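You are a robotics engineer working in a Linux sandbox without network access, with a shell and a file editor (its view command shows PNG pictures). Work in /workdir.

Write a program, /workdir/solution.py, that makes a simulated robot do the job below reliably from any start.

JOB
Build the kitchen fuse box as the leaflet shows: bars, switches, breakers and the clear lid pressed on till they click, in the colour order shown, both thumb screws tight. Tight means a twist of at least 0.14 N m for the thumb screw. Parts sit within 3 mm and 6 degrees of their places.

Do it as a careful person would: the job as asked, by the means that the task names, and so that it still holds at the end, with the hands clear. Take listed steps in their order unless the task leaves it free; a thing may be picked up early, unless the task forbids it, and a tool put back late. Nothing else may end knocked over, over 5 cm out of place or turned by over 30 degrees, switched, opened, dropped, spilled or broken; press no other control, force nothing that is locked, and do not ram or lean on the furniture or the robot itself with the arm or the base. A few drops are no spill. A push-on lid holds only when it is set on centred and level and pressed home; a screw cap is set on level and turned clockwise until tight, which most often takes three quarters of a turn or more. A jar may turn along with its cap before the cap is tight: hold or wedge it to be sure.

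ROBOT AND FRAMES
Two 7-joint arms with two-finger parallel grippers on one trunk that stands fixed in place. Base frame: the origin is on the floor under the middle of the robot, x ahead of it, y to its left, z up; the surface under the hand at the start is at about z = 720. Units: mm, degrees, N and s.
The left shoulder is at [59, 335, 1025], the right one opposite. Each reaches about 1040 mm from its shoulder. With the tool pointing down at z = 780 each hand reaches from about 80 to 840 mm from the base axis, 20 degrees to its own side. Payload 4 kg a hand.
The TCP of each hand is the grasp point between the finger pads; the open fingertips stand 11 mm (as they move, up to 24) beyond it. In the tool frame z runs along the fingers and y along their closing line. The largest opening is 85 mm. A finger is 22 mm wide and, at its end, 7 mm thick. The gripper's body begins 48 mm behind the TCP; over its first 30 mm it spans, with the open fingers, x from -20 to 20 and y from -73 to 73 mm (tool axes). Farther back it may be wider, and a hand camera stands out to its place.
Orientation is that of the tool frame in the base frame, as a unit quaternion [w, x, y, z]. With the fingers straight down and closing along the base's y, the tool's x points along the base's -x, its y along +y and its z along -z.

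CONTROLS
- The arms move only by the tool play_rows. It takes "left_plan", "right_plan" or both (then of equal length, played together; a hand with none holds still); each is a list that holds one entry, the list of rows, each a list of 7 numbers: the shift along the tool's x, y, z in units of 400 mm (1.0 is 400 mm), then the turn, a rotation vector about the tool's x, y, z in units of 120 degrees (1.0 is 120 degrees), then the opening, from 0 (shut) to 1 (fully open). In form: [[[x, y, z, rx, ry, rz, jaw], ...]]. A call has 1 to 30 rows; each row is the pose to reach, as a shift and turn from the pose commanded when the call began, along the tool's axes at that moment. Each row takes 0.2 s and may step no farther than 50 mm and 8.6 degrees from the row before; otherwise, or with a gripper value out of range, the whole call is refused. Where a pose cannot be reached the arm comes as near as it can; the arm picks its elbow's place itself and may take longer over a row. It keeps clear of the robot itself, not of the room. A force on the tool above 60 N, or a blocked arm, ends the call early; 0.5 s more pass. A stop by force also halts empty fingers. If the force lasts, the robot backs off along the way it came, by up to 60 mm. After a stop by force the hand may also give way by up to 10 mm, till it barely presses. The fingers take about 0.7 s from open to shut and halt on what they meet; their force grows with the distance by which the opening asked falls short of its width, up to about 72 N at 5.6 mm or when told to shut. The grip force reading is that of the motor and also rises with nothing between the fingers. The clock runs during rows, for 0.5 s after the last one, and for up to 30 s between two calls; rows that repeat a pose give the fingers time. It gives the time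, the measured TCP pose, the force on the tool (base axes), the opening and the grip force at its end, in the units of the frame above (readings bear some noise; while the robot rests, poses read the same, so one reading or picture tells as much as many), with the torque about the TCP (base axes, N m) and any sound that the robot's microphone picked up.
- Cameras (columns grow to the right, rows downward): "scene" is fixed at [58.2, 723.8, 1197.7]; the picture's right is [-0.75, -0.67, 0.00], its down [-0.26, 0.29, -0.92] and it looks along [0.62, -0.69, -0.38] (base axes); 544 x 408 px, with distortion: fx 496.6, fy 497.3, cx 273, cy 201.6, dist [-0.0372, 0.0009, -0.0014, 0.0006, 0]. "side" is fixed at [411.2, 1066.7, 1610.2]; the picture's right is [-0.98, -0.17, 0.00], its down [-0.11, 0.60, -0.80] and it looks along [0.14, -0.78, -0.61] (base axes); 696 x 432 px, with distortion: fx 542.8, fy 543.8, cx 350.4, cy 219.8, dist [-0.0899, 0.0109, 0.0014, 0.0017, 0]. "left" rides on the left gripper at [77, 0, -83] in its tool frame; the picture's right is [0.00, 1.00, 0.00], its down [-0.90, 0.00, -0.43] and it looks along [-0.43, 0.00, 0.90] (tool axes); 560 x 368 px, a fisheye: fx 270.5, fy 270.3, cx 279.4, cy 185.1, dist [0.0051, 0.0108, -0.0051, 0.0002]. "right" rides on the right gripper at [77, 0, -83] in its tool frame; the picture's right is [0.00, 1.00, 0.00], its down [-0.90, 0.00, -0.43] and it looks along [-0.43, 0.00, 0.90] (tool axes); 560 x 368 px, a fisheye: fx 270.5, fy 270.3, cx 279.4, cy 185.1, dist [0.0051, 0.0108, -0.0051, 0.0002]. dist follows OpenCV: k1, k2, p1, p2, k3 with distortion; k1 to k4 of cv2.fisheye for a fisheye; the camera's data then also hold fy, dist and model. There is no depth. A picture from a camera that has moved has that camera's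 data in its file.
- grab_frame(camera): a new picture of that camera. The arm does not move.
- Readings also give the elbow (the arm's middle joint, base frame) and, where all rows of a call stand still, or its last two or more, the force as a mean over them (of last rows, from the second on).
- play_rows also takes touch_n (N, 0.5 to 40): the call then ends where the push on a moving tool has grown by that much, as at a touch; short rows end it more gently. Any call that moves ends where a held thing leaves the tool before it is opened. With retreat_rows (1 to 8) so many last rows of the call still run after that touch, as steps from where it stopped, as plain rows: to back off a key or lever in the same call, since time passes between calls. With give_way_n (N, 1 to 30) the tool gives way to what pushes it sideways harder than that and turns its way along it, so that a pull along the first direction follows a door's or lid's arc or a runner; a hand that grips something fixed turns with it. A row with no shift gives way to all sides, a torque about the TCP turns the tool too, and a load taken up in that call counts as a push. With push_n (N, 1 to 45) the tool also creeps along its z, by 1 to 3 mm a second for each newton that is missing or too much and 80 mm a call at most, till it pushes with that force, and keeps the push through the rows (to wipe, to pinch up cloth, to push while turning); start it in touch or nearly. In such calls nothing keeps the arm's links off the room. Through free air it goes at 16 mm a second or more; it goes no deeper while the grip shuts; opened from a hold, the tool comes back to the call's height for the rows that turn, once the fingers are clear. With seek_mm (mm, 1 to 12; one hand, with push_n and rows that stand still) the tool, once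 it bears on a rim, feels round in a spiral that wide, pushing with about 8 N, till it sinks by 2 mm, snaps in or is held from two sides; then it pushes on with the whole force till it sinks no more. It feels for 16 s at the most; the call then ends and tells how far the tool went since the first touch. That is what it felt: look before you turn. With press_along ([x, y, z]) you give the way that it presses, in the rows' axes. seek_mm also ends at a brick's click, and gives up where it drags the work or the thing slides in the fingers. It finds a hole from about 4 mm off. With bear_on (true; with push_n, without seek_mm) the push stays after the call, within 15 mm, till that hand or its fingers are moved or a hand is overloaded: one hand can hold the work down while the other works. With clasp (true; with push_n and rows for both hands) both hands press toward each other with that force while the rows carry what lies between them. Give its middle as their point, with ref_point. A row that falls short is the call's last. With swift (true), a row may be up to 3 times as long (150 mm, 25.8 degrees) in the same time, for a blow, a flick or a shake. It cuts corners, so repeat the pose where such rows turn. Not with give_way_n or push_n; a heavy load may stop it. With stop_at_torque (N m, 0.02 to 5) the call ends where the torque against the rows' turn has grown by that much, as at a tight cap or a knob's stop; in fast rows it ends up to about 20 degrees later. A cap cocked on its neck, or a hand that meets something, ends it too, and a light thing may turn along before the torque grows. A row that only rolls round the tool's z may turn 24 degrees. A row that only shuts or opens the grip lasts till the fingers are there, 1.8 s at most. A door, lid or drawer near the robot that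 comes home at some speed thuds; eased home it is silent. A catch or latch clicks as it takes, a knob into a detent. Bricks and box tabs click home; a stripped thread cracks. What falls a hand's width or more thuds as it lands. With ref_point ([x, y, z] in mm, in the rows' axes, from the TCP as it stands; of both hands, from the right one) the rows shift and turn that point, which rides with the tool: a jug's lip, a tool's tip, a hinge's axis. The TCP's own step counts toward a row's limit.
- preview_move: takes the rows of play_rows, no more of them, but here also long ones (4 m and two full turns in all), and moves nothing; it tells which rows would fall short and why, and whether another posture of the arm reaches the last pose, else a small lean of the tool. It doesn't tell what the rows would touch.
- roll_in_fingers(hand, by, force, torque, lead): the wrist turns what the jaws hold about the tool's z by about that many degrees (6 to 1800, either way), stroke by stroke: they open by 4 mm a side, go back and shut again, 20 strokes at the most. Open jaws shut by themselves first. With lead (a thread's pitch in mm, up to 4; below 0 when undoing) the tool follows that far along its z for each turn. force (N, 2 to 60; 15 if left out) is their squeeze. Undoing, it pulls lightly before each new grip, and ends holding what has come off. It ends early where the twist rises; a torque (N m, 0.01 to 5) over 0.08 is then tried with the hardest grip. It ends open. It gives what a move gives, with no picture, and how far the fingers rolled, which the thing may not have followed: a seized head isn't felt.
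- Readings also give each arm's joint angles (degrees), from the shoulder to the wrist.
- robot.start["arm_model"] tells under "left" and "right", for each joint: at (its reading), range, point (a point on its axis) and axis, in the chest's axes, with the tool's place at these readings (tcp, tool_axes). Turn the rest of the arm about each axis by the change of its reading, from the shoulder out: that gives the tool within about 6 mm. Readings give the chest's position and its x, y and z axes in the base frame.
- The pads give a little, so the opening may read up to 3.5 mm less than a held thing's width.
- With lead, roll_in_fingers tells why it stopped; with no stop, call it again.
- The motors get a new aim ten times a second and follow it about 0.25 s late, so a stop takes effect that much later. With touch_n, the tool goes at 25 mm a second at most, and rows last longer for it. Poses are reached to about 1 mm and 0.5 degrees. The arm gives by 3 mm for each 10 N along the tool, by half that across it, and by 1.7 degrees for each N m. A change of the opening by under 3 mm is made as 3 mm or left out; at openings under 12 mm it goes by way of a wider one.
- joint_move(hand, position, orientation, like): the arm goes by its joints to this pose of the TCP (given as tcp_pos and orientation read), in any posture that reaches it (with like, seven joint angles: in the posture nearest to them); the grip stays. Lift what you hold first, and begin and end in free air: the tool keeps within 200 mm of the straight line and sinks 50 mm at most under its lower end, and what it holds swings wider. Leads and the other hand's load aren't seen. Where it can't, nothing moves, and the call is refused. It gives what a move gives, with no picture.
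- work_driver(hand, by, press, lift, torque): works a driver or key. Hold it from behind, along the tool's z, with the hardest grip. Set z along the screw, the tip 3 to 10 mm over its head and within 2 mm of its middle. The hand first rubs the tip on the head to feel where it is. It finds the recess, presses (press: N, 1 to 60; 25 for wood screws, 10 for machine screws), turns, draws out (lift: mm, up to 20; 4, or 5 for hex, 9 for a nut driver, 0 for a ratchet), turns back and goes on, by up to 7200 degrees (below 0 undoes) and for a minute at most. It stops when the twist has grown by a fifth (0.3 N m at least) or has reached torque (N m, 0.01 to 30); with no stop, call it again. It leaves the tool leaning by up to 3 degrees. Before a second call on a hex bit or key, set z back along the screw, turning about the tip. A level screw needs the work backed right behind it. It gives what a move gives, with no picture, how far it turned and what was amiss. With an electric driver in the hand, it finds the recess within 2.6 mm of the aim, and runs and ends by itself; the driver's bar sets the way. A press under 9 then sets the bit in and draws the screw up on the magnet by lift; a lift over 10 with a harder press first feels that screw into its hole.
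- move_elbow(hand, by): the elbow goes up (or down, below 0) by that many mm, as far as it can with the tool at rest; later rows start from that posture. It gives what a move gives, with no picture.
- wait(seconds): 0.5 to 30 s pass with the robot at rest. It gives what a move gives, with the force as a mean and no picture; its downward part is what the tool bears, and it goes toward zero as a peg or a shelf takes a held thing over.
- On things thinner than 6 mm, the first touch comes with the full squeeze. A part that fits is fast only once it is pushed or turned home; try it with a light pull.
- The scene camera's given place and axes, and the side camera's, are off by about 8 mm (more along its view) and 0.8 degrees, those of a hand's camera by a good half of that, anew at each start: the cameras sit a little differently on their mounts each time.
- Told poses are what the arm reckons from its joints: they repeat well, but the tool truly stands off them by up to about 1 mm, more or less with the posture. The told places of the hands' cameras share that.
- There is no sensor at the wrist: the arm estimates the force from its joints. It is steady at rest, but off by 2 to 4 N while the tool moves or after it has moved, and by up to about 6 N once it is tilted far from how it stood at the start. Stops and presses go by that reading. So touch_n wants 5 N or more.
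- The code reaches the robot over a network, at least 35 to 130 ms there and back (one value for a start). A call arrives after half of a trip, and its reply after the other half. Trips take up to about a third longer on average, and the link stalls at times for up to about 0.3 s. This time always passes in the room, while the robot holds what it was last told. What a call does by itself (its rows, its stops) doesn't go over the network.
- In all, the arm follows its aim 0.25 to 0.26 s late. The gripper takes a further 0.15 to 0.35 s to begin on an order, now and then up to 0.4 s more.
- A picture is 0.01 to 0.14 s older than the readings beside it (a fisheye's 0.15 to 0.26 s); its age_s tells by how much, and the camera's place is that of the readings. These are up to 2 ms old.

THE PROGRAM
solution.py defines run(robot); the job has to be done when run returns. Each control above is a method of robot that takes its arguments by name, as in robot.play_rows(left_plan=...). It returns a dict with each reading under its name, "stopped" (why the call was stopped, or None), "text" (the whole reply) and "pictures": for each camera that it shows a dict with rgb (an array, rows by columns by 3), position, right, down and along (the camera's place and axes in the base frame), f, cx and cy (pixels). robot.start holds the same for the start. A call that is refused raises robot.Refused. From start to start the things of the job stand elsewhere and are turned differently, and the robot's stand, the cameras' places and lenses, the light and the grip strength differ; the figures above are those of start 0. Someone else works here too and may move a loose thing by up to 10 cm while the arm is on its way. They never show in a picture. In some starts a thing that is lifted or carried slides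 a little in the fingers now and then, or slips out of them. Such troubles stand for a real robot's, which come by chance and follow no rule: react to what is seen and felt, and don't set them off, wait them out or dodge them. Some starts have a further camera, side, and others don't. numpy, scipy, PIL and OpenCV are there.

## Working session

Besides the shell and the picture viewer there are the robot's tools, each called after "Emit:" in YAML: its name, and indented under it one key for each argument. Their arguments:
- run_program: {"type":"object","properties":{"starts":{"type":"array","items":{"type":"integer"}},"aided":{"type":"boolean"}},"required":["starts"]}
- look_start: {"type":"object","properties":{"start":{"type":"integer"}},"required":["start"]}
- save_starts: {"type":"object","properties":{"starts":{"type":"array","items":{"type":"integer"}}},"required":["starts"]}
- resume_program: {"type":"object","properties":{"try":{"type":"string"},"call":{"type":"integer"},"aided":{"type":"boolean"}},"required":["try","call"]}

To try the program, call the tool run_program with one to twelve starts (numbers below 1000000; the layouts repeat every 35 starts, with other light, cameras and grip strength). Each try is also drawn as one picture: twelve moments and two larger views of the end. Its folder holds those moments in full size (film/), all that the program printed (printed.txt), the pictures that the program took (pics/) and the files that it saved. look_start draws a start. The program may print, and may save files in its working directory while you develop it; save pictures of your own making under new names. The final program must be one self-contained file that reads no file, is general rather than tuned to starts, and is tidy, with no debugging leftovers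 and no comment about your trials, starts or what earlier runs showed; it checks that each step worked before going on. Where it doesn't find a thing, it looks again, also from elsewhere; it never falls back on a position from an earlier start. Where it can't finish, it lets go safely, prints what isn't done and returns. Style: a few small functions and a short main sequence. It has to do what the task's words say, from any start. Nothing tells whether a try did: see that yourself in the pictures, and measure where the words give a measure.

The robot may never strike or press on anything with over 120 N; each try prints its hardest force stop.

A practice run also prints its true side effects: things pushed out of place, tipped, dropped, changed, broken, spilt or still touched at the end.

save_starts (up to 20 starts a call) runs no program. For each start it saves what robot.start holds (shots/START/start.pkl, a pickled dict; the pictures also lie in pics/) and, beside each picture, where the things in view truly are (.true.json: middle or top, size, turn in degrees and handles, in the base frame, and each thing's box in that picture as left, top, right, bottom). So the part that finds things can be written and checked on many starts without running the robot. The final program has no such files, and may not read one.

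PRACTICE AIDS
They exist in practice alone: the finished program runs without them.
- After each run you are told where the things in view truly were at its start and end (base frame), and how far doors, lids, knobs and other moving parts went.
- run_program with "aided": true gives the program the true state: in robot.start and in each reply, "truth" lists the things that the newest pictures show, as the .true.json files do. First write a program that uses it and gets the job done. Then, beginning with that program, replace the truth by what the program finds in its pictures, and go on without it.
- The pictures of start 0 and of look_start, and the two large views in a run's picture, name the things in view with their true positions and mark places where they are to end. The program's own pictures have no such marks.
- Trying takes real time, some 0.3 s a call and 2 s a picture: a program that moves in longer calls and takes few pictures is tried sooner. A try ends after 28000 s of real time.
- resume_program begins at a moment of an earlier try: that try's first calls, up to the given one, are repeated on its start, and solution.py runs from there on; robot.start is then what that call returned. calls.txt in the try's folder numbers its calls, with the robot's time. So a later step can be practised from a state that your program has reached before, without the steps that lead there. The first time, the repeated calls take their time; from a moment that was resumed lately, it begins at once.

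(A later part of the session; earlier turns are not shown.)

```bash
cd /workdir; cat > summ.py <<'E'
import json,glob,pickle,sys
for s in list(range(37))+[70]:
    th={}
    fs=glob.glob(f'shots/{s}/pics/*.true.json')
    if not fs: continue
    for f in fs:
        for t in json.load(open(f))['things']:
            th[(t['name'],tuple(t['centre']))]=t
    d=pickle.load(open(f'shots/{s}/start.pkl','rb'))
    print('== start',s,list(d['pictures'].keys()),d['left_tcp_pos'],d['right_tcp_pos'],d['chest position'])
    line=[]
    for k,t in sorted(th.items()):
        if t['name'] in('cable grommet','busbar','fuse box cover','blue neutral bar','green earth bar') or not (t['name'].endswith('breaker') or t['name'].endswith('switch') or t['name'].endswith('module')):
            print('   ',t['name'],t['centre'],'yaw',t['yaw'],'tilt',t['tilt'],t['foot_top_z'],{k:v for k,v in t.items() if k not in('name','centre','yaw','tilt','foot_top_z','box','size')})
        else: line.append((t['centre'][0],t['centre'][1],t['name'].split()[0],t['yaw']))
    print('   ',sorted(line))
E
python3 summ.py | head -190
```

```text
== start 0 ['scene', 'right', 'left', 'side'] [499.4, 215.0, 1059.4] [513.4, -293.0, 1038.3] [0.0, 0.0, 1024.9]
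    blue neutral bar [516.0, -193.0, 737.0] yaw 44.0 tilt 76 [720.0, 754.0] {}
    busbar [592.0, 30.0, 743.0] yaw -90.0 tilt 0 [732.0, 754.0] {}
    cable grommet [535.0, 81.0, 746.0] yaw 8.0 tilt 0 [732.0, 761.0] {}
    cable grommet [540.0, -18.0, 746.0] yaw -90.0 tilt 0 [732.0, 761.0] {}
    cable grommet [570.0, 158.0, 746.0] yaw -134.0 tilt 0 [732.0, 761.0] {}
    fuse box cover [707.0, 293.0, 749.0] yaw -90.0 tilt 0 [732.0, 766.0] {}
    green earth bar [827.0, -308.0, 727.0] yaw 100.0 tilt 90 [720.0, 734.0] {}
    [(653.0, -365.0, 'orange', -90.0), (653.0, -300.0, 'earth', -90.0), (653.0, -235.0, 'black', -90.0), (653.0, -165.0, 'blue', -90.0), (755.0, -365.0, 'purple', -90.0), (755.0, -320.0, 'blank', -90.0), (755.0, -275.0, 'black', -90.0), (755.0, -230.0, 'green', -90.0), (755.0, -175.0, 'main', -90.0)]
== start 1 ['scene', 'right', 'left', 'side'] [530.8, 334.2, 992.5] [518.8, -160.5, 1022.1] [0.1, 0.2, 1024.8]
    blue neutral bar [503.0, -131.0, 734.0] yaw 86.0 tilt 0 [720.0, 748.0] {}
    busbar [592.0, 130.0, 743.0] yaw -90.0 tilt 0 [732.0, 754.0] {}
    cable grommet [524.0, 231.0, 746.0] yaw -123.0 tilt 0 [732.0, 761.0] {}
    cable grommet [540.0, 82.0, 746.0] yaw -90.0 tilt 0 [732.0, 761.0] {}
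    cable grommet [540.0, 146.0, 746.0] yaw -90.0 tilt 0 [732.0, 761.0] {}
    fuse box cover [707.0, 393.0, 749.0] yaw -90.0 tilt 0 [732.0, 766.0] {}
    green earth bar [519.0, -199.0, 738.0] yaw -170.0 tilt 94 [719.0, 757.0] {}
    [(653.0, -265.0, 'orange', -90.0), (653.0, -200.0, 'earth', -90.0), (653.0, -135.0, 'black', -90.0), (653.0, -65.0, 'blue', -90.0), (755.0, -265.0, 'purple', -90.0), (755.0, -220.0, 'blank', -90.0), (755.0, -175.0, 'black', -90.0), (755.0, -130.0, 'green', -90.0), (755.0, -75.0, 'main', -90.0)]
== start 2 ['scene', 'right', 'left', 'side'] [504.9, 200.4, 1051.7] [513.3, -305.7, 993.0] [-0.1, -0.3, 1024.8]
    blue neutral bar [575.0, -251.0, 739.0] yaw -169.0 tilt 90 [732.0, 746.0] {}
    busbar [592.0, -20.0, 743.0] yaw -90.0 tilt 0 [732.0, 754.0] {}
    cable grommet [505.0, 118.0, 725.0] yaw -79.0 tilt 90 [720.0, 730.0] {}
    cable grommet [540.0, -68.0, 746.0] yaw -90.0 tilt 0 [732.0, 761.0] {}
    cable grommet [540.0, -4.0, 746.0] yaw -90.0 tilt 0 [732.0, 761.0] {}
    fuse box cover [707.0, 243.0, 749.0] yaw -90.0 tilt 0 [732.0, 766.0] {}
    green earth bar [554.0, -340.0, 739.0] yaw 93.0 tilt 90 [732.0, 746.0] {}
    [(536.0, -450.0, 'blank', -103.0), (653.0, -415.0, 'orange', -90.0), (653.0, -350.0, 'earth', -90.0), (653.0, -285.0, 'black', -90.0), (653.0, -215.0, 'blue', -90.0), (755.0, -415.0, 'purple', -90.0), (755.0, -325.0, 'black', -90.0), (755.0, -280.0, 'green', -90.0), (755.0, -225.0, 'main', -90.0)]
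== start 3 ['scene', 'right', 'left', 'side'] [516.5, 170.3, 992.9] [486.5, -242.5, 1014.1] [-0.1, -0.2, 1024.7]
    blue neutral bar [541.0, -257.0, 739.0] yaw 27.0 tilt 90 [732.0, 746.0] {}
    busbar [592.0, -20.0, 743.0] yaw -90.0 tilt 0 [732.0, 754.0] {}
    cable grommet [493.0, 65.0, 725.0] yaw 45.0 tilt 90 [720.0, 730.0] {}
    cable grommet [540.0, -68.0, 746.0] yaw -90.0 tilt 0 [732.0, 761.0] {}
    cable grommet [540.0, -4.0, 746.0] yaw -90.0 tilt 0 [732.0, 761.0] {}
    fuse box cover [707.0, 243.0, 749.0] yaw -90.0 tilt 0 [732.0, 766.0] {}
    green earth bar [539.0, -345.0, 739.0] yaw -2.0 tilt 90 [732.0, 746.0] {}
    [(506.0, -423.0, 'blank', -180.0), (642.0, -361.0, 'earth', -74.0), (653.0, -415.0, 'orange', -90.0), (653.0, -285.0, 'black', -90.0), (653.0, -215.0, 'blue', -90.0), (755.0, -415.0, 'purple', -90.0), (755.0, -325.0, 'black', -90.0), (755.0, -280.0, 'green', -90.0), (755.0, -225.0, 'main', -90.0)]
== start 4 ['scene', 'right', 'left', 'side'] [510.0, 187.9, 974.2] [536.4, -325.0, 985.0] [-0.1, 0.2, 1024.9]
    blue neutral bar [525.0, -169.0, 739.0] yaw -118.0 tilt 90 [732.0, 746.0] {}
    busbar [592.0, 30.0, 743.0] yaw -90.0 tilt 0 [732.0, 754.0] {}
    cable grommet [540.0, -18.0, 746.0] yaw -90.0 tilt 0 [732.0, 761.0] {}
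    cable grommet [540.0, 46.0, 746.0] yaw -90.0 tilt 0 [732.0, 761.0] {}
    cable grommet [556.0, 142.0, 746.0] yaw -33.0 tilt 0 [732.0, 761.0] {}
    fuse box cover [707.0, 293.0, 749.0] yaw -90.0 tilt 0 [732.0, 766.0] {}
    green earth bar [532.0, -318.0, 739.0] yaw -102.0 tilt 90 [732.0, 746.0] {}
    [(523.0, -398.0, 'earth', -109.0), (653.0, -365.0, 'orange', -90.0), (653.0, -235.0, 'black', -90.0), (653.0, -165.0, 'blue', -90.0), (755.0, -365.0, 'purple', -90.0), (755.0, -320.0, 'blank', -90.0), (755.0, -275.0, 'black', -90.0), (755.0, -230.0, 'green', -90.0), (755.0, -175.0, 'main', -90.0)]
== start 5 ['scene', 'right', 'left', 'side'] [540.0, 63.3, 1080.5] [464.6, -282.3, 1077.5] [0.0, 0.1, 1024.7]
    blue neutral bar [557.0, -315.0, 746.0] yaw -90.0 tilt 0 [732.0, 760.0] {}
    busbar [592.0, -70.0, 743.0] yaw -90.0 tilt 0 [732.0, 754.0] {}
    cable grommet [525.0, -9.0, 746.0] yaw 103.0 tilt 0 [732.0, 761.0] {}
    cable grommet [540.0, -54.0, 746.0] yaw -90.0 tilt 0 [732.0, 761.0] {}
    cable grommet [580.0, 39.0, 746.0] yaw -166.0 tilt 0 [732.0, 761.0] {}
    fuse box cover [707.0, 193.0, 749.0] yaw -90.0 tilt 0 [732.0, 766.0] {}
    green earth bar [530.0, -503.0, 739.0] yaw 111.0 tilt 90 [732.0, 746.0] {}
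    [(653.0, -465.0, 'orange', -90.0), (653.0, -400.0, 'earth', -90.0), (653.0, -335.0, 'black', -90.0), (653.0, -265.0, 'blue', -90.0), (755.0, -465.0, 'purple', -90.0), (755.0, -420.0, 'blank', -90.0), (755.0, -375.0, 'black', -90.0), (755.0, -330.0, 'green', -90.0), (755.0, -275.0, 'main', -90.0)]
== start 6 ['scene', 'right', 'left', 'side'] [501.0, 210.5, 1039.6] [494.5, -225.9, 1001.8] [-0.1, -0.1, 1024.9]
    blue neutral bar [557.0, -136.0, 739.0] yaw 111.0 tilt 90 [732.0, 746.0] {}
    busbar [592.0, 80.0, 743.0] yaw -90.0 tilt 0 [732.0, 754.0] {}
    cable grommet [540.0, 32.0, 746.0] yaw -90.0 tilt 0 [732.0, 761.0] {}
    cable grommet [540.0, 96.0, 746.0] yaw -90.0 tilt 0 [732.0, 761.0] {}
    cable grommet [540.0, 160.0, 746.0] yaw -90.0 tilt 0 [732.0, 761.0] {}
    fuse box cover [707.0, 343.0, 749.0] yaw -90.0 tilt 0 [732.0, 766.0] {}
    green earth bar [565.0, -237.0, 739.0] yaw -68.0 tilt 90 [732.0, 746.0] {}
    [(508.0, -330.0, 'blank', -180.0), (653.0, -315.0, 'orange', -90.0), (653.0, -250.0, 'earth', -90.0), (653.0, -185.0, 'black', -90.0), (653.0, -115.0, 'blue', -90.0), (755.0, -315.0, 'purple', -90.0), (755.0, -225.0, 'black', -90.0), (755.0, -180.0, 'green', -90.0), (755.0, -125.0, 'main', -90.0)]
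== start 7 ['scene', 'right', 'left', 'side'] [530.8, 115.8, 974.0] [361.1, -694.1, 1010.6] [0.1, -0.2, 1024.8]
    blue neutral bar [557.0, -265.0, 746.0] yaw -90.0 tilt 0 [732.0, 760.0] {}
    busbar [592.0, -20.0, 743.0] yaw -90.0 tilt 0 [732.0, 754.0] {}
    cable grommet [523.0, 104.0, 746.0] yaw -156.0 tilt 0 [732.0, 761.0] {}
    cable grommet [540.0, -4.0, 746.0] yaw -90.0 tilt 0 [732.0, 761.0] {}
    cable grommet [614.0, -248.0, 746.0] yaw -12.0 tilt 0 [732.0, 761.0] {}
    fuse box cover [707.0, 243.0, 749.0] yaw -90.0 tilt 0 [732.0, 766.0] {}
    green earth bar [539.0, -453.0, 739.0] yaw 135.0 tilt 90 [732.0, 746.0] {}
    [(653.0, -415.0, 'orange', -90.0), (653.0, -350.0, 'earth', -90.0), (653.0, -285.0, 'black', -90.0), (653.0, -215.0, 'blue', -90.0), (755.0, -415.0, 'purple', -90.0), (755.0, -370.0, 'blank', -90.0), (755.0, -325.0, 'black', -90.0), (755.0, -280.0, 'green', -90.0), (755.0, -225.0, 'main', -90.0)]
== start 8 ['scene', 'right', 'left', 'side'] [492.4, 230.2, 982.3] [492.5, -230.2, 1027.3] [0.2, 0.1, 1024.9]
    blue neutral bar [538.0, -248.0, 739.0] yaw -40.0 tilt 90 [732.0, 746.0] {}
    busbar [592.0, 30.0, 743.0] yaw -90.0 tilt 0 [732.0, 754.0] {}
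    cable grommet [525.0, 160.0, 746.0] yaw 135.0 tilt 0 [732.0, 761.0] {}
    cable grommet [542.0, -54.0, 746.0] yaw -136.0 tilt 0 [732.0, 761.0] {}
    cable grommet [578.0, 139.0, 746.0] yaw -144.0 tilt 0 [732.0, 761.0] {}
    fuse box cover [707.0, 293.0, 749.0] yaw -90.0 tilt 0 [732.0, 766.0] {}
    green earth bar [584.0, -335.0, 739.0] yaw -86.0 tilt 90 [732.0, 746.0] {}
    [(519.0, -382.0, 'earth', -166.0), (653.0, -365.0, 'orange', -90.0), (653.0, -235.0, 'black', -90.0), (653.0, -165.0, 'blue', -90.0), (755.0, -365.0, 'purple', -90.0), (755.0, -275.0, 'black', -90.0), (755.0, -230.0, 'green', -90.0), (755.0, -175.0, 'main', -90.0), (830.0, -312.0, 'blank', 0.0)]
== start 9 ['scene', 'right', 'left', 'side'] [490.2, 234.8, 1025.9] [514.5, -175.2, 1016.3] [0.1, -0.1, 1024.8]
    blue neutral bar [516.0, -158.0, 737.0] yaw -28.0 tilt 100 [719.0, 756.0] {}
    busbar [592.0, 80.0, 743.0] yaw -90.0 tilt 0 [732.0, 754.0] {}
    cable grommet [540.0, 32.0, 746.0] yaw -90.0 tilt 0 [732.0, 761.0] {}
    cable grommet [540.0, 96.0, 746.0] yaw -90.0 tilt 0 [732.0, 761.0] {}
    cable grommet [540.0, 160.0, 746.0] yaw -90.0 tilt 0 [732.0, 761.0] {}
    fuse box cover [748.0, 365.0, 749.0] yaw 104.0 tilt 0 [732.0, 766.0] {}
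    green earth bar [585.0, -369.0, 731.0] yaw -178.0 tilt 67 [720.0, 743.0] {}
    [(533.0, -259.0, 'earth', -157.0), (653.0, -315.0, 'orange', -90.0), (653.0, -185.0, 'black', -90.0), (653.0, -115.0, 'blue', -90.0), (755.0, -315.0, 'purple', -90.0), (755.0, -270.0, 'blank', -90.0), (755.0, -225.0, 'black', -90.0), (755.0, -180.0, 'green', -90.0), (755.0, -125.0, 'main', -90.0)]
== start 10 ['scene', 'right', 'left', 'side'] [539.1, 220.5, 985.2] [503.8, -205.2, 1001.2] [-0.0, -0.0, 1024.8]
    blue neutral bar [561.0, -198.0, 739.0] yaw -142.0 tilt 90 [732.0, 746.0] {}
    busbar [592.0, 30.0, 743.0] yaw -90.0 tilt 0 [732.0, 754.0] {}
    cable grommet [540.0, -18.0, 746.0] yaw -90.0 tilt 0 [732.0, 761.0] {}
    cable grommet [540.0, 46.0, 746.0] yaw -90.0 tilt 0 [732.0, 761.0] {}
    cable grommet [540.0, 110.0, 746.0] yaw -90.0 tilt 0 [732.0, 761.0] {}
    fuse box cover [749.0, 352.0, 747.0] yaw -4.0 tilt 4 [720.0, 775.0] {}
    green earth bar [517.0, -328.0, 737.0] yaw 58.0 tilt 70 [720.0, 755.0] {}
    [(653.0, -365.0, 'orange', -90.0), (653.0, -300.0, 'earth', -90.0), (653.0, -235.0, 'black', -90.0), (653.0, -165.0, 'blue', -90.0), (755.0, -365.0, 'purple', -90.0), (755.0, -275.0, 'black', -90.0), (755.0, -230.0, 'green', -90.0), (755.0, -175.0, 'main', -90.0), (780.0, -315.0, 'blank', -91.0)]
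== start 11 ['scene', 'right', 'left', 'side'] [420.1, 186.2, 1082.6] [508.8, -190.6, 1018.1] [-0.0, 0.0, 1024.9]
    blue neutral bar [530.0, -201.0, 739.0] yaw 90.0 tilt 90 [732.0, 746.0] {}
    busbar [592.0, 30.0, 743.0] yaw -90.0 tilt 0 [732.0, 754.0] {}
    cable grommet [540.0, -18.0, 746.0] yaw -90.0 tilt 0 [732.0, 761.0] {}
    cable grommet [540.0, 110.0, 746.0] yaw -90.0 tilt 0 [732.0, 761.0] {}
    cable grommet [566.0, -172.0, 746.0] yaw 5.0 tilt 0 [732.0, 761.0] {}
    fuse box cover [707.0, 293.0, 749.0] yaw -90.0 tilt 0 [732.0, 766.0] {}
    green earth bar [535.0, -281.0, 739.0] yaw 100.0 tilt 90 [732.0, 746.0] {}
    [(639.0, -296.0, 'earth', 43.0), (653.0, -365.0, 'orange', -90.0), (653.0, -235.0, 'black', -90.0), (653.0, -165.0, 'blue', -90.0), (755.0, -365.0, 'purple', -90.0), (755.0, -320.0, 'blank', -90.0), (755.0, -275.0, 'black', -90.0), (755.0, -230.0, 'green', -90.0), (755.0, -175.0, 'main', -90.0)]
== start 12 ['scene', 'right', 'left', 'side'] [520.2, 158.1, 1024.2] [356.4, -698.2, 992.5] [0.0, -0.0, 1024.8]
    blue neutral bar [557.0, -265.0, 746.0] yaw -90.0 tilt 0 [732.0, 760.0] {}
    busbar [592.0, -20.0, 743.0] yaw -90.0 tilt 0 [732.0, 754.0] {}
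    cable grommet [475.0, 240.0, 725.0] yaw 134.0 tilt 90 [720.0, 730.0] {}
    cable grommet [493.0, -150.0, 725.0] yaw 83.0 tilt 90 [720.0, 730.0] {}
    cable grommet [540.0, 60.0, 746.0] yaw -90.0 tilt 0 [732.0, 761.0] {}
    fuse box cover [707.0, 243.0, 749.0] yaw -90.0 tilt 0 [732.0, 766.0] {}
    green earth bar [592.0, -335.0, 739.0] yaw 145.0 tilt 90 [732.0, 746.0] {}
    [(653.0, -415.0, 'orange', -90.0), (653.0, -285.0, 'black', -90.0), (653.0, -215.0, 'blue', -90.0), (755.0, -415.0, 'purple', -90.0), (755.0, -370.0, 'blank', -90.0), (755.0, -325.0, 'black', -90.0), (755.0, -280.0, 'green', -90.0), (755.0, -225.0, 'main', -90.0), (842.0, -448.0, 'earth', 0.0)]
== start 13 ['scene', 'right', 'left', 'side'] [495.3, 223.4, 1054.5] [336.9, -542.2, 1082.0] [-0.1, -0.2, 1024.9]
    blue neutral bar [590.0, -152.0, 739.0] yaw 88.0 tilt 90 [732.0, 746.0] {}
    busbar [592.0, 130.0, 743.0] yaw -90.0 tilt 0 [732.0, 754.0] {}
    cable grommet [493.0, 52.0, 725.0] yaw -88.0 tilt 90 [720.0, 730.0] {}
    cable grommet [540.0, 210.0, 746.0] yaw -90.0 tilt 0 [732.0, 761.0] {}
    cable grommet [565.0, 252.0, 746.0] yaw 15.0 tilt 0 [732.0, 761.0] {}
    fuse box cover [707.0, 393.0, 749.0] yaw -90.0 tilt 0 [732.0, 766.0] {}
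    green earth bar [539.0, -199.0, 739.0] yaw -14.0 tilt 90 [732.0, 746.0] {}
    [(653.0, -265.0, 'orange', -90.0), (653.0, -200.0, 'earth', -90.0), (653.0, -135.0, 'black', -90.0), (653.0, -65.0, 'blue', -90.0), (755.0, -265.0, 'purple', -90.0), (755.0, -220.0, 'blank', -90.0), (755.0, -175.0, 'black', -90.0), (755.0, -130.0, 'green', -90.0), (755.0, -75.0, 'main', -90.0)]
== start 14 ['scene', 'right', 'left', 'side'] [486.8, 241.0, 994.0] [501.2, -210.7, 984.7] [0.1, 0.0, 1024.7]
    blue neutral bar [593.0, -204.0, 739.0] yaw 5.0 tilt 90 [732.0, 746.0] {}
    busbar [592.0, 30.0, 743.0] yaw -90.0 tilt 0 [732.0, 754.0] {}
    cable grommet [540.0, -18.0, 746.0] yaw -90.0 tilt 0 [732.0, 761.0] {}
    cable grommet [540.0, 46.0, 746.0] yaw -90.0 tilt 0 [732.0, 761.0] {}
    cable grommet [587.0, 381.0, 746.0] yaw 152.0 tilt 0 [732.0, 761.0] {}
    fuse box cover [707.0, 293.0, 749.0] yaw -90.0 tilt 0 [732.0, 766.0] {}
    green earth bar [547.0, -271.0, 739.0] yaw -1.0 tilt 90 [732.0, 746.0] {}
    [(546.0, -399.0, 'earth', -99.0), (653.0, -365.0, 'orange', -90.0), (653.0, -235.0, 'black', -90.0), (653.0, -165.0, 'blue', -90.0), (755.0, -365.0, 'purple', -90.0), (755.0, -320.0, 'blank', -90.0), (755.0, -275.0, 'black', -90.0), (755.0, -230.0, 'green', -90.0), (755.0, -175.0, 'main', -90.0)]
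== start 15 ['scene', 'right', 'left', 'side'] [512.6, 180.4, 991.2] [510.9, -184.6, 1039.8] [-0.0, -0.1, 1024.7]
    blue neutral bar [557.0, -215.0, 746.0] yaw -90.0 tilt 0 [732.0, 760.0] {}
    busbar [592.0, 30.0, 743.0] yaw -90.0 tilt 0 [732.0, 754.0] {}
    cable grommet [497.0, -236.0, 725.0] yaw -66.0 tilt 90 [720.0, 730.0] {}
    cable grommet [504.0, -28.0, 725.0] yaw 105.0 tilt 90 [720.0, 730.0] {}
    cable grommet [602.0, 154.0, 746.0] yaw 89.0 tilt 0 [732.0, 761.0] {}
    fuse box cover [707.0, 293.0, 749.0] yaw -90.0 tilt 0 [732.0, 766.0] {}
    green earth bar [612.0, -399.0, 739.0] yaw -6.0 tilt 90 [732.0, 746.0] {}
    [(653.0, -365.0, 'orange', -90.0), (653.0, -300.0, 'earth', -90.0), (653.0, -235.0, 'black', -90.0), (653.0, -165.0, 'blue', -90.0), (755.0, -365.0, 'purple', -90.0), (755.0, -320.0, 'blank', -90.0), (755.0, -275.0, 'black', -90.0), (755.0, -230.0, 'green', -90.0), (755.0, -175.0, 'main', -90.0)]
== start 16 ['scene', 'right', 'left', 'side'] [485.3, 243.7, 1058.6] [521.5, -154.1, 1015.9] [-0.0, -0.1, 1024.8]
    blue neutral bar [567.0, -139.0, 739.0] yaw -154.0 tilt 90 [732.0, 746.0] {}
    busbar [592.0, 80.0, 743.0] yaw -90.0 tilt 0 [732.0, 754.0] {}
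    cable grommet [491.0, 54.0, 725.0] yaw -93.0 tilt 90 [720.0, 730.0] {}
    cable grommet [540.0, 32.0, 746.0] yaw -90.0 tilt 0 [732.0, 761.0] {}
    cable grommet [586.0, 187.0, 746.0] yaw 179.0 tilt 0 [732.0, 761.0] {}
    fuse box cover [707.0, 343.0, 749.0] yaw -90.0 tilt 0 [732.0, 766.0] {}
    green earth bar [537.0, -354.0, 739.0] yaw 149.0 tilt 90 [732.0, 746.0] {}
    [(653.0, -315.0, 'orange', -90.0), (653.0, -250.0, 'earth', -90.0), (653.0, -185.0, 'black', -90.0), (653.0, -115.0, 'blue', -90.0), (755.0, -315.0, 'purple', -90.0), (755.0, -225.0, 'black', -90.0), (755.0, -180.0, 'green', -90.0), (755.0, -125.0, 'main', -90.0), (833.0, -325.0, 'blank', 0.0)]
== start 17 ['scene', 'right', 'left', 'side'] [445.3, 114.3, 1052.5] [534.2, -328.7, 1000.4] [-0.0, 0.1, 1024.8]
    blue neutral bar [540.0, -232.0, 739.0] yaw -146.0 tilt 90 [732.0, 746.0] {}
    busbar [592.0, 30.0, 743.0] yaw -90.0 tilt 0 [732.0, 754.0] {}
    cable grommet [497.0, 169.0, 725.0] yaw -59.0 tilt 90 [720.0, 730.0] {}
    cable grommet [528.0, -142.0, 746.0] yaw -38.0 tilt 0 [732.0, 761.0] {}
    cable grommet [540.0, -18.0, 746.0] yaw -90.0 tilt 0 [732.0, 761.0] {}
    fuse box cover [707.0, 293.0, 749.0] yaw -90.0 tilt 0 [732.0, 766.0] {}
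    green earth bar [562.0, -400.0, 739.0] yaw 82.0 tilt 90 [732.0, 746.0] {}
    [(619.0, -315.0, 'earth', -85.0), (653.0, -365.0, 'orange', -90.0), (653.0, -235.0, 'black', -90.0), (653.0, -165.0, 'blue', -90.0), (755.0, -365.0, 'purple', -90.0), (755.0, -320.0, 'blank', -90.0), (755.0, -275.0, 'black', -90.0), (755.0, -230.0, 'green', -90.0), (755.0, -175.0, 'main', -90.0)]
== start 18 ['scene', 'right', 'left', 'side'] [439.9, 132.8, 1047.5] [371.6, -685.4, 982.7] [0.0, 0.0, 1024.9]
    blue neutral bar [570.0, -294.0, 739.0] yaw 62.0 tilt 90 [732.0, 746.0] {}
    busbar [592.0, -20.0, 743.0] yaw -90.0 tilt 0 [732.0, 754.0] {}
    cable grommet [506.0, 182.0, 725.0] yaw 85.0 tilt 90 [720.0, 730.0] {}
    cable grommet [540.0, -68.0, 746.0] yaw -90.0 tilt 0 [732.0, 761.0] {}
    cable grommet [540.0, -4.0, 746.0] yaw -90.0 tilt 0 [732.0, 761.0] {}
    fuse box cover [707.0, 243.0, 749.0] yaw -90.0 tilt 0 [732.0, 766.0] {}
    thumb screw [820.0, -121.0, 730.0] yaw 4.0 tilt 90 [720.0, 740.0] {}
    [(529.0, -434.0, 'blank', -159.0), (653.0, -415.0, 'orange', -90.0), (653.0, -350.0, 'earth', -90.0), (653.0, -285.0, 'black', -90.0), (653.0, -215.0, 'blue', -90.0), (755.0, -415.0, 'purple', -90.0), (755.0, -325.0, 'black', -90.0), (755.0, -280.0, 'green', -90.0), (755.0, -225.0, 'main', -90.0)]
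== start 19 ['scene', 'right', 'left', 'side'] [433.7, 150.2, 1067.7] [486.1, -243.4, 1056.6] [-0.0, -0.0, 1024.8]
    blue neutral bar [534.0, -219.0, 739.0] yaw -46.0 tilt 90 [732.0, 746.0] {}
    busbar [592.0, 30.0, 743.0] yaw -90.0 tilt 0 [732.0, 754.0] {}
    cable grommet [494.0, 66.0, 725.0] yaw -92.0 tilt 90 [720.0, 730.0] {}
    cable grommet [509.0, 289.0, 731.0] yaw 89.0 tilt 117 [720.0, 742.0] {}
    cable grommet [591.0, 157.0, 746.0] yaw -109.0 tilt 0 [732.0, 761.0] {}
    fuse box cover [707.0, 293.0, 749.0] yaw -90.0 tilt 0 [732.0, 766.0] {}
    green earth bar [528.0, -306.0, 739.0] yaw 14.0 tilt 90 [732.0, 746.0] {}
    [(653.0, -365.0, 'orange', -90.0), (653.0, -300.0, 'earth', -90.0), (653.0, -235.0, 'black', -90.0), (653.0, -165.0, 'blue', -90.0), (755.0, -365.0, 'purple', -90.0), (755.0, -320.0, 'blank', -90.0), (755.0, -275.0, 'black', -90.0), (755.0, -230.0, 'green', -90.0), (755.0, -175.0, 'main', -90.0)]
== start 20 ['scene', 'right', 'left', 'side'] [482.7, 249.6, 1060.2] [505.9, -198.7, 984.0] [0.1, 0.1, 1024.8]
    blue neutral bar [547.0, -192.0, 739.0] yaw 107.0 tilt 90 [732.0, 746.0] {}
    busbar [592.0, 30.0, 743.0] yaw -90.0 tilt 0 [732.0, 754.0] {}
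    cable grommet [503.0, 146.0, 725.0] yaw -103.0 tilt 90 [720.0, 730.0] {}
    cable grommet [525.0, -57.0, 746.0] yaw 110.0 tilt 0 [732.0, 761.0] {}
    cable grommet [540.0, 46.0, 746.0] yaw -90.0 tilt 0 [732.0, 761.0] {}
    fuse box cover [707.0, 293.0, 749.0] yaw -90.0 tilt 0 [732.0, 766.0] {}
    green earth bar [523.0, -373.0, 739.0] yaw -130.0 tilt 90 [732.0, 746.0] {}
    [(541.0, -293.0, 'earth', -164.0), (653.0, -365.0, 'orange', -90.0), (653.0, -235.0, 'black', -90.0), (653.0, -165.0, 'blue', -90.0), (707.0, -322.0, 'blank', 72.0), (755.0, -365.0, 'purple', -90.0), (755.0, -275.0, 'black', -90.0), (755.0, -230.0, 'green', -90.0), (755.0, -175.0, 'main', -90.0)]
== start 21 ['scene', 'right', 'left', 'side'] [440.1, 133.2, 1073.8] [484.1, -247.6, 1036.7] [0.1, 0.1, 1024.7]Traceback (most recent call last):
  File "/workdir/summ.py", line 16, in <module>
    print('   ',sorted(line))
    ~~~~~^^^^^^^^^^^^^^^^^^^^
BrokenPipeError: [Errno 32] Broken pipe
```

```bash
cd /workdir; python3 summ.py | tail -n +190 | cut -c1-400 | sed 's/, -90.0)/)/g; s/\.0//g'
```

```text
== start 21 ['scene', 'right', 'left', 'side'] [440.1, 133.2, 1073.8] [484.1, -247.6, 1036.7] [0.1, 0.1, 1024.7]
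    blue neutral bar [528, -188, 739] yaw 177 tilt 90 [732, 746] {}
    busbar [592, 80, 743] yaw -90 tilt 0 [732, 754] {}
    cable grommet [498, -13, 725] yaw 94 tilt 90 [720, 730] {}
    cable grommet [503, 285, 725] yaw -72 tilt 90 [720, 730] {}
    cable grommet [556, 153, 746] yaw -92 tilt 0 [732, 761] {}
    fuse box cover [707, 343, 749] yaw -90 tilt 0 [732, 766] {}
    green earth bar [547, -298, 739] yaw 153 tilt 90 [732, 746] {}
    [(653, -315, 'orange'), (653, -250, 'earth'), (653, -185, 'black'), (653, -115, 'blue'), (755, -315, 'purple'), (755, -270, 'blank'), (755, -225, 'black'), (755, -180, 'green'), (755, -125, 'main')]
== start 22 ['scene', 'right', 'left', 'side'] [482.7, 249.5, 1022.3] [426.9, -172, 1081.1] [0, 0, 1024.9]
    blue neutral bar [565, -185, 739] yaw -33 tilt 90 [732, 746] {}
    busbar [592, 30, 743] yaw -90 tilt 0 [732, 754] {}
    cable grommet [535, 386, 746] yaw -72 tilt 0 [732, 761] {}
    cable grommet [540, -18, 746] yaw -90 tilt 0 [732, 761] {}
    cable grommet [572, 145, 746] yaw 178 tilt 0 [732, 761] {}
    fuse box cover [786, 357, 747] yaw -171 tilt 4 [720, 774] {}
    green earth bar [666, -284, 739] yaw -162 tilt 90 [732, 746] {}
    [(524, -383, 'earth', -142), (653, -365, 'orange'), (653, -235, 'black'), (653, -165, 'blue'), (698, -418, 'blank'), (755, -365, 'purple'), (755, -275, 'black'), (755, -230, 'green'), (755, -175, 'main')]
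== start 23 ['scene', 'right', 'left', 'side'] [520.6, 155.6, 981.7] [535.5, -301.5, 985.7] [0, -0, 1024.9]
    blue neutral bar [545, -360, 739] yaw -14 tilt 90 [732, 746] {}
    busbar [592, -70, 743] yaw -90 tilt 0 [732, 754] {}
    cable grommet [538, 59, 746] yaw -104 tilt 0 [732, 761] {}
    cable grommet [540, -54, 746] yaw -90 tilt 0 [732, 761] {}
    cable grommet [551, -278, 746] yaw -38 tilt 0 [732, 761] {}
    fuse box cover [707, 193, 749] yaw -90 tilt 0 [732, 766] {}
    green earth bar [548, -468, 739] yaw 51 tilt 90 [732, 746] {}
    [(653, -465, 'orange'), (653, -400, 'earth'), (653, -335, 'black'), (653, -265, 'blue'), (755, -465, 'purple'), (755, -375, 'black'), (755, -330, 'green'), (755, -275, 'main'), (820, -370, 'blank', -180)]
== start 24 ['scene', 'right', 'left', 'side'] [498.1, 216.9, 1047.3] [463.8, -283.2, 1068.6] [0.1, 0.1, 1024.9]
    blue neutral bar [526, -186, 739] yaw -142 tilt 90 [732, 746] {}
    busbar [592, 30, 743] yaw -90 tilt 0 [732, 754] {}
    cable grommet [540, -18, 746] yaw -90 tilt 0 [732, 761] {}
    cable grommet [540, 110, 746] yaw -90 tilt 0 [732, 761] {}
    cable grommet [559, 157, 746] yaw -48 tilt 0 [732, 761] {}
    fuse box cover [707, 293, 749] yaw -90 tilt 0 [732, 766] {}
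    green earth bar [529, -341, 739] yaw 71 tilt 90 [732, 746] {}
    [(653, -365, 'orange'), (653, -300, 'earth'), (653, -235, 'black'), (653, -165, 'blue'), (755, -365, 'purple'), (755, -275, 'black'), (755, -230, 'green'), (755, -175, 'main'), (799, -317, 'blank', -13)]
== start 25 ['scene', 'right', 'left', 'side'] [508.9, 189.8, 1007.7] [504, -204.4, 1002.4] [0.1, -0.1, 1024.6]
    blue neutral bar [557, -215, 746] yaw -90 tilt 0 [732, 760] {}
    busbar [592, 30, 743] yaw -90 tilt 0 [732, 754] {}
    cable grommet [508, -204, 725] yaw 90 tilt 90 [720, 730] {}
    cable grommet [525, 21, 746] yaw 160 tilt 0 [732, 761] {}
    cable grommet [590, 145, 746] yaw -73 tilt 0 [732, 761] {}
    fuse box cover [707, 293, 749] yaw -90 tilt 0 [732, 766] {}
    green earth bar [566, -377, 739] yaw -158 tilt 90 [732, 746] {}
    [(653, -365, 'orange'), (653, -300, 'earth'), (653, -235, 'black'), (653, -165, 'blue'), (755, -365, 'purple'), (755, -275, 'black'), (755, -230, 'green'), (755, -175, 'main'), (830, -321, 'blank', 0)]
== start 26 ['scene', 'right', 'left', 'side'] [429.5, 164.1, 1065.7] [472.2, -269.2, 1026.6] [-0, -0.1, 1024.8]
    blue neutral bar [615, -253, 739] yaw -173 tilt 90 [732, 746] {}
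    busbar [592, -20, 743] yaw -90 tilt 0 [732, 754] {}
    cable grommet [488, 174, 725] yaw -115 tilt 90 [720, 730] {}
    cable grommet [508, 45, 725] yaw -90 tilt 90 [720, 730] {}
    cable grommet [584, 113, 746] yaw -7 tilt 0 [732, 761] {}
    fuse box cover [740, 298, 748] yaw -179 tilt 4 [720, 775] {}
    green earth bar [519, -419, 738] yaw 113 tilt 63 [719, 757] {}
    [(626, -357, 'earth', 77), (653, -415, 'orange'), (653, -285, 'black'), (653, -215, 'blue'), (755, -415, 'purple'), (755, -370, 'blank'), (755, -325, 'black'), (755, -280, 'green'), (755, -225, 'main')]
== start 27 ['scene', 'right', 'left', 'side'] [450, 95.9, 1063.3] [359.9, -694.9, 984] [-0.1, 0.1, 1024.8]
    blue neutral bar [519, -247, 738] yaw 158 tilt 82 [720, 757] {}
    busbar [592, -20, 743] yaw -90 tilt 0 [732, 754] {}
    cable grommet [508, -17, 725] yaw 90 tilt 90 [720, 730] {}
    cable grommet [550, 105, 746] yaw -136 tilt 0 [732, 761] {}
    cable grommet [556, 46, 746] yaw -86 tilt 0 [732, 761] {}
    fuse box cover [707, 243, 749] yaw -90 tilt 0 [732, 766] {}
    green earth bar [557, -365, 746] yaw -90 tilt 0 [732, 760] {}
    [(653, -415, 'orange'), (653, -350, 'earth'), (653, -285, 'black'), (653, -215, 'blue'), (755, -415, 'purple'), (755, -325, 'black'), (755, -280, 'green'), (755, -225, 'main'), (833, -357, 'blank', -2)]
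== start 28 ['scene', 'right', 'left', 'side'] [523, 148.5, 1028.6] [299.6, -582.4, 1061.9] [0.1, -0, 1024.9]
    blue neutral bar [565, -253, 739] yaw -125 tilt 90 [732, 746] {}
    busbar [592, 30, 743] yaw -90 tilt 0 [732, 754] {}
    cable grommet [529, 15, 746] yaw -10 tilt 0 [732, 761] {}
    cable grommet [540, 110, 746] yaw -90 tilt 0 [732, 761] {}
    cable grommet [576, 152, 746] yaw 23 tilt 0 [732, 761] {}
    fuse box cover [741, 302, 749] yaw -80 tilt 0 [732, 766] {}
    green earth bar [564, -354, 739] yaw -150 tilt 90 [732, 746] {}
    [(653, -365, 'orange'), (653, -300, 'earth'), (653, -235, 'black'), (653, -165, 'blue'), (755, -365, 'purple'), (755, -320, 'blank'), (755, -275, 'black'), (755, -230, 'green'), (755, -175, 'main')]
== start 29 ['scene', 'right', 'left', 'side'] [506.7, 197.1, 989.3] [455, -297.6, 1037.9] [0, 0, 1024.7]
    blue neutral bar [557, -215, 746] yaw -90 tilt 0 [732, 760] {}
    busbar [592, 30, 743] yaw -90 tilt 0 [732, 754] {}
    cable grommet [487, 102, 725] yaw 116 tilt 90 [720, 730] {}
    cable grommet [494, -19, 725] yaw 112 tilt 90 [720, 730] {}
    cable grommet [569, 149, 746] yaw -111 tilt 0 [732, 761] {}
    fuse box cover [707, 293, 749] yaw -90 tilt 0 [732, 766] {}
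    green earth bar [518, -294, 738] yaw 16 tilt 84 [720, 756] {}
    [(559, -405, 'earth', -106), (653, -365, 'orange'), (653, -235, 'black'), (653, -165, 'blue'), (755, -365, 'purple'), (755, -320, 'blank'), (755, -275, 'black'), (755, -230, 'green'), (755, -175, 'main')]
== start 30 ['scene', 'right', 'left', 'side'] [516.6, 169.5, 1007] [395.2, -664.4, 981.1] [-0.1, -0.1, 1024.7]
    blue neutral bar [550, -240, 739] yaw 101 tilt 90 [732, 746] {}
    busbar [592, 30, 743] yaw -90 tilt 0 [732, 754] {}
    cable grommet [540, -18, 746] yaw -90 tilt 0 [732, 761] {}
    cable grommet [540, 110, 746] yaw -90 tilt 0 [732, 761] {}
    cable grommet [594, 149, 746] yaw -50 tilt 0 [732, 761] {}
    fuse box cover [707, 293, 749] yaw -90 tilt 0 [732, 766] {}
    green earth bar [665, -398, 739] yaw 174 tilt 90 [732, 746] {}
    [(653, -365, 'orange'), (653, -300, 'earth'), (653, -235, 'black'), (653, -165, 'blue'), (755, -365, 'purple'), (755, -320, 'blank'), (755, -275, 'black'), (755, -230, 'green'), (755, -175, 'main')]
== start 31 ['scene', 'right', 'left', 'side'] [535.9, 90.7, 1013.1] [506.1, -370.9, 1009.7] [0.1, 0.1, 1024.8]
    blue neutral bar [557, -315, 746] yaw -90 tilt 0 [732, 760] {}
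    busbar [592, -70, 743] yaw -90 tilt 0 [732, 754] {}
    cable grommet [540, -118, 746] yaw -90 tilt 0 [732, 761] {}
    cable grommet [540, -54, 746] yaw -90 tilt 0 [732, 761] {}
    cable grommet [574, 39, 746] yaw 76 tilt 0 [732, 761] {}
    fuse box cover [733, 200, 749] yaw 180 tilt 0 [732, 766] {}
    green earth bar [566, -446, 739] yaw -79 tilt 90 [732, 746] {}
    [(653, -465, 'orange'), (653, -387, 'earth', 75), (653, -335, 'black'), (653, -265, 'blue'), (755, -465, 'purple'), (755, -420, 'blank'), (755, -375, 'black'), (755, -330, 'green'), (755, -275, 'main')]
== start 32 ['scene', 'right', 'left', 'side'] [424.8, 176, 1063] [477.5, -259.4, 1044] [0, 0, 1024.7]
    blue neutral bar [525, -140, 739] yaw -85 tilt 90 [732, 746] {}
    busbar [592, 30, 743] yaw -90 tilt 0 [732, 754] {}
    cable grommet [540, 46, 746] yaw -90 tilt 0 [732, 761] {}
    cable grommet [540, 110, 746] yaw -90 tilt 0 [732, 761] {}
    cable grommet [546, 160, 746] yaw 49 tilt 0 [732, 761] {}
    fuse box cover [707, 293, 749] yaw -90 tilt 0 [732, 766] {}
    green earth bar [531, -287, 739] yaw -137 tilt 90 [732, 746] {}
    [(653, -365, 'orange'), (653, -300, 'earth'), (653, -235, 'black'), (653, -165, 'blue'), (755, -365, 'purple'), (755, -275, 'black'), (755, -230, 'green'), (755, -175, 'main'), (820, -323, 'blank', 0)]
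== start 33 ['scene', 'right', 'left', 'side'] [515.7, 169.8, 1027.5] [506.8, -196.6, 1016.6] [0, 0.1, 1024.9]
    blue neutral bar [509, -152, 732] yaw 92 tilt 66 [720, 744] {}
    busbar [592, 30, 743] yaw -90 tilt 0 [732, 754] {}
    cable grommet [540, -18, 746] yaw -90 tilt 0 [732, 761] {}
    cable grommet [540, 46, 746] yaw -90 tilt 0 [732, 761] {}
    cable grommet [545, 143, 746] yaw -24 tilt 0 [732, 761] {}
    fuse box cover [707, 293, 749] yaw -90 tilt 0 [732, 766] {}
    green earth bar [510, -369, 732] yaw -90 tilt 126 [718, 746] {}
    [(558, -280, 'earth', -81), (653, -365, 'orange'), (653, -235, 'black'), (653, -165, 'blue'), (755, -365, 'purple'), (755, -275, 'black'), (755, -230, 'green'), (755, -175, 'main'), (835, -343, 'blank', 0)]
== start 34 ['scene', 'right', 'left', 'side'] [520.3, 156.8, 973.2] [501.7, -207.9, 1009.1] [-0.1, -0, 1024.8]
    blue neutral bar [553, -242, 739] yaw 119 tilt 90 [732, 746] {}
    busbar [592, 30, 743] yaw -90 tilt 0 [732, 754] {}
    cable grommet [524, 154, 746] yaw -168 tilt 0 [732, 761] {}
    cable grommet [540, -18, 746] yaw -90 tilt 0 [732, 761] {}
    cable grommet [584, 134, 746] yaw -15 tilt 0 [732, 761] {}
    fuse box cover [707, 293, 749] yaw -90 tilt 0 [732, 766] {}
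    green earth bar [677, -418, 731] yaw -178 tilt 67 [720, 743] {}
    [(526, -340, 'blank', -179), (653, -365, 'orange'), (653, -300, 'earth'), (653, -235, 'black'), (653, -165, 'blue'), (755, -365, 'purple'), (755, -275, 'black'), (755, -230, 'green'), (755, -175, 'main')]
== start 35 ['scene', 'right', 'left', 'side'] [514.2, 176.2, 1005.3] [382.1, -675.3, 1010.3] [-0, 0.1, 1024.7]
    blue neutral bar [516, -193, 737] yaw 44 tilt 76 [720, 754] {}
    busbar [592, 30, 743] yaw -90 tilt 0 [732, 754] {}
    cable grommet [535, 81, 746] yaw 8 tilt 0 [732, 761] {}
    cable grommet [540, -18, 746] yaw -90 tilt 0 [732, 761] {}
    cable grommet [570, 158, 746] yaw -134 tilt 0 [732, 761] {}
    fuse box cover [707, 293, 749] yaw -90 tilt 0 [732, 766] {}
    green earth bar [827, -308, 727] yaw 100 tilt 90 [720, 734] {}
    [(653, -365, 'orange'), (653, -300, 'earth'), (653, -235, 'black'), (653, -165, 'blue'), (755, -365, 'purple'), (755, -320, 'blank'), (755, -275, 'black'), (755, -230, 'green'), (755, -175, 'main')]
== start 36 ['scene', 'right', 'left', 'side'] [561.1, 278.1, 978.9] [336.8, -541.1, 1055.7] [0.1, -0, 1024.9]
    blue neutral bar [503, -131, 734] yaw 86 tilt 0 [720, 748] {}
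    busbar [592, 130, 743] yaw -90 tilt 0 [732, 754] {}
    cable grommet [524, 231, 746] yaw -123 tilt 0 [732, 761] {}
    cable grommet [540, 82, 746] yaw -90 tilt 0 [732, 761] {}
    cable grommet [540, 146, 746] yaw -90 tilt 0 [732, 761] {}
    fuse box cover [707, 393, 749] yaw -90 tilt 0 [732, 766] {}
    green earth bar [519, -199, 738] yaw -170 tilt 94 [719, 757] {}
    [(653, -265, 'orange'), (653, -200, 'earth'), (653, -135, 'black'), (653, -65, 'blue'), (755, -265, 'purple'), (755, -220, 'blank'), (755, -175, 'black'), (755, -130, 'green'), (755, -75, 'main')]
== start 70 ['scene', 'right', 'left', 'side'] [521, 154.6, 995.2] [506.4, -307.9, 1010] [-0.1, 0, 1024.8]
    blue neutral bar [516, -193, 737] yaw 44 tilt 76 [720, 754] {}
    busbar [592, 30, 743] yaw -90 tilt 0 [732, 754] {}
    cable grommet [535, 81, 746] yaw 8 tilt 0 [732, 761] {}
    cable grommet [540, -18, 746] yaw -90 tilt 0 [732, 761] {}
    cable grommet [570, 158, 746] yaw -134 tilt 0 [732, 761] {}
    fuse box cover [707, 293, 749] yaw -90 tilt 0 [732, 766] {}
    green earth bar [827, -308, 727] yaw 100 tilt 90 [720, 734] {}
    [(653, -365, 'orange'), (653, -300, 'earth'), (653, -235, 'black'), (653, -165, 'blue'), (755, -365, 'purple'), (755, -320, 'blank'), (755, -275, 'black'), (755, -230, 'green'), (755, -175, 'main')]
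```

```bash
cd /workdir; mkdir -p v; python3 -c "
import cv2
for s,c in [(0,'scene'),(0,'left'),(0,'right'),(1,'side')]:
    im=cv2.imread(f'shots/{s}/pics/000_{c}.png'); cv2.imwrite(f'v/{s}_{c}.png',cv2.resize(im,None,fx=2.5,fy=2.5,interpolation=cv2.INTER_CUBIC))
"
```

```text
(no output)
```

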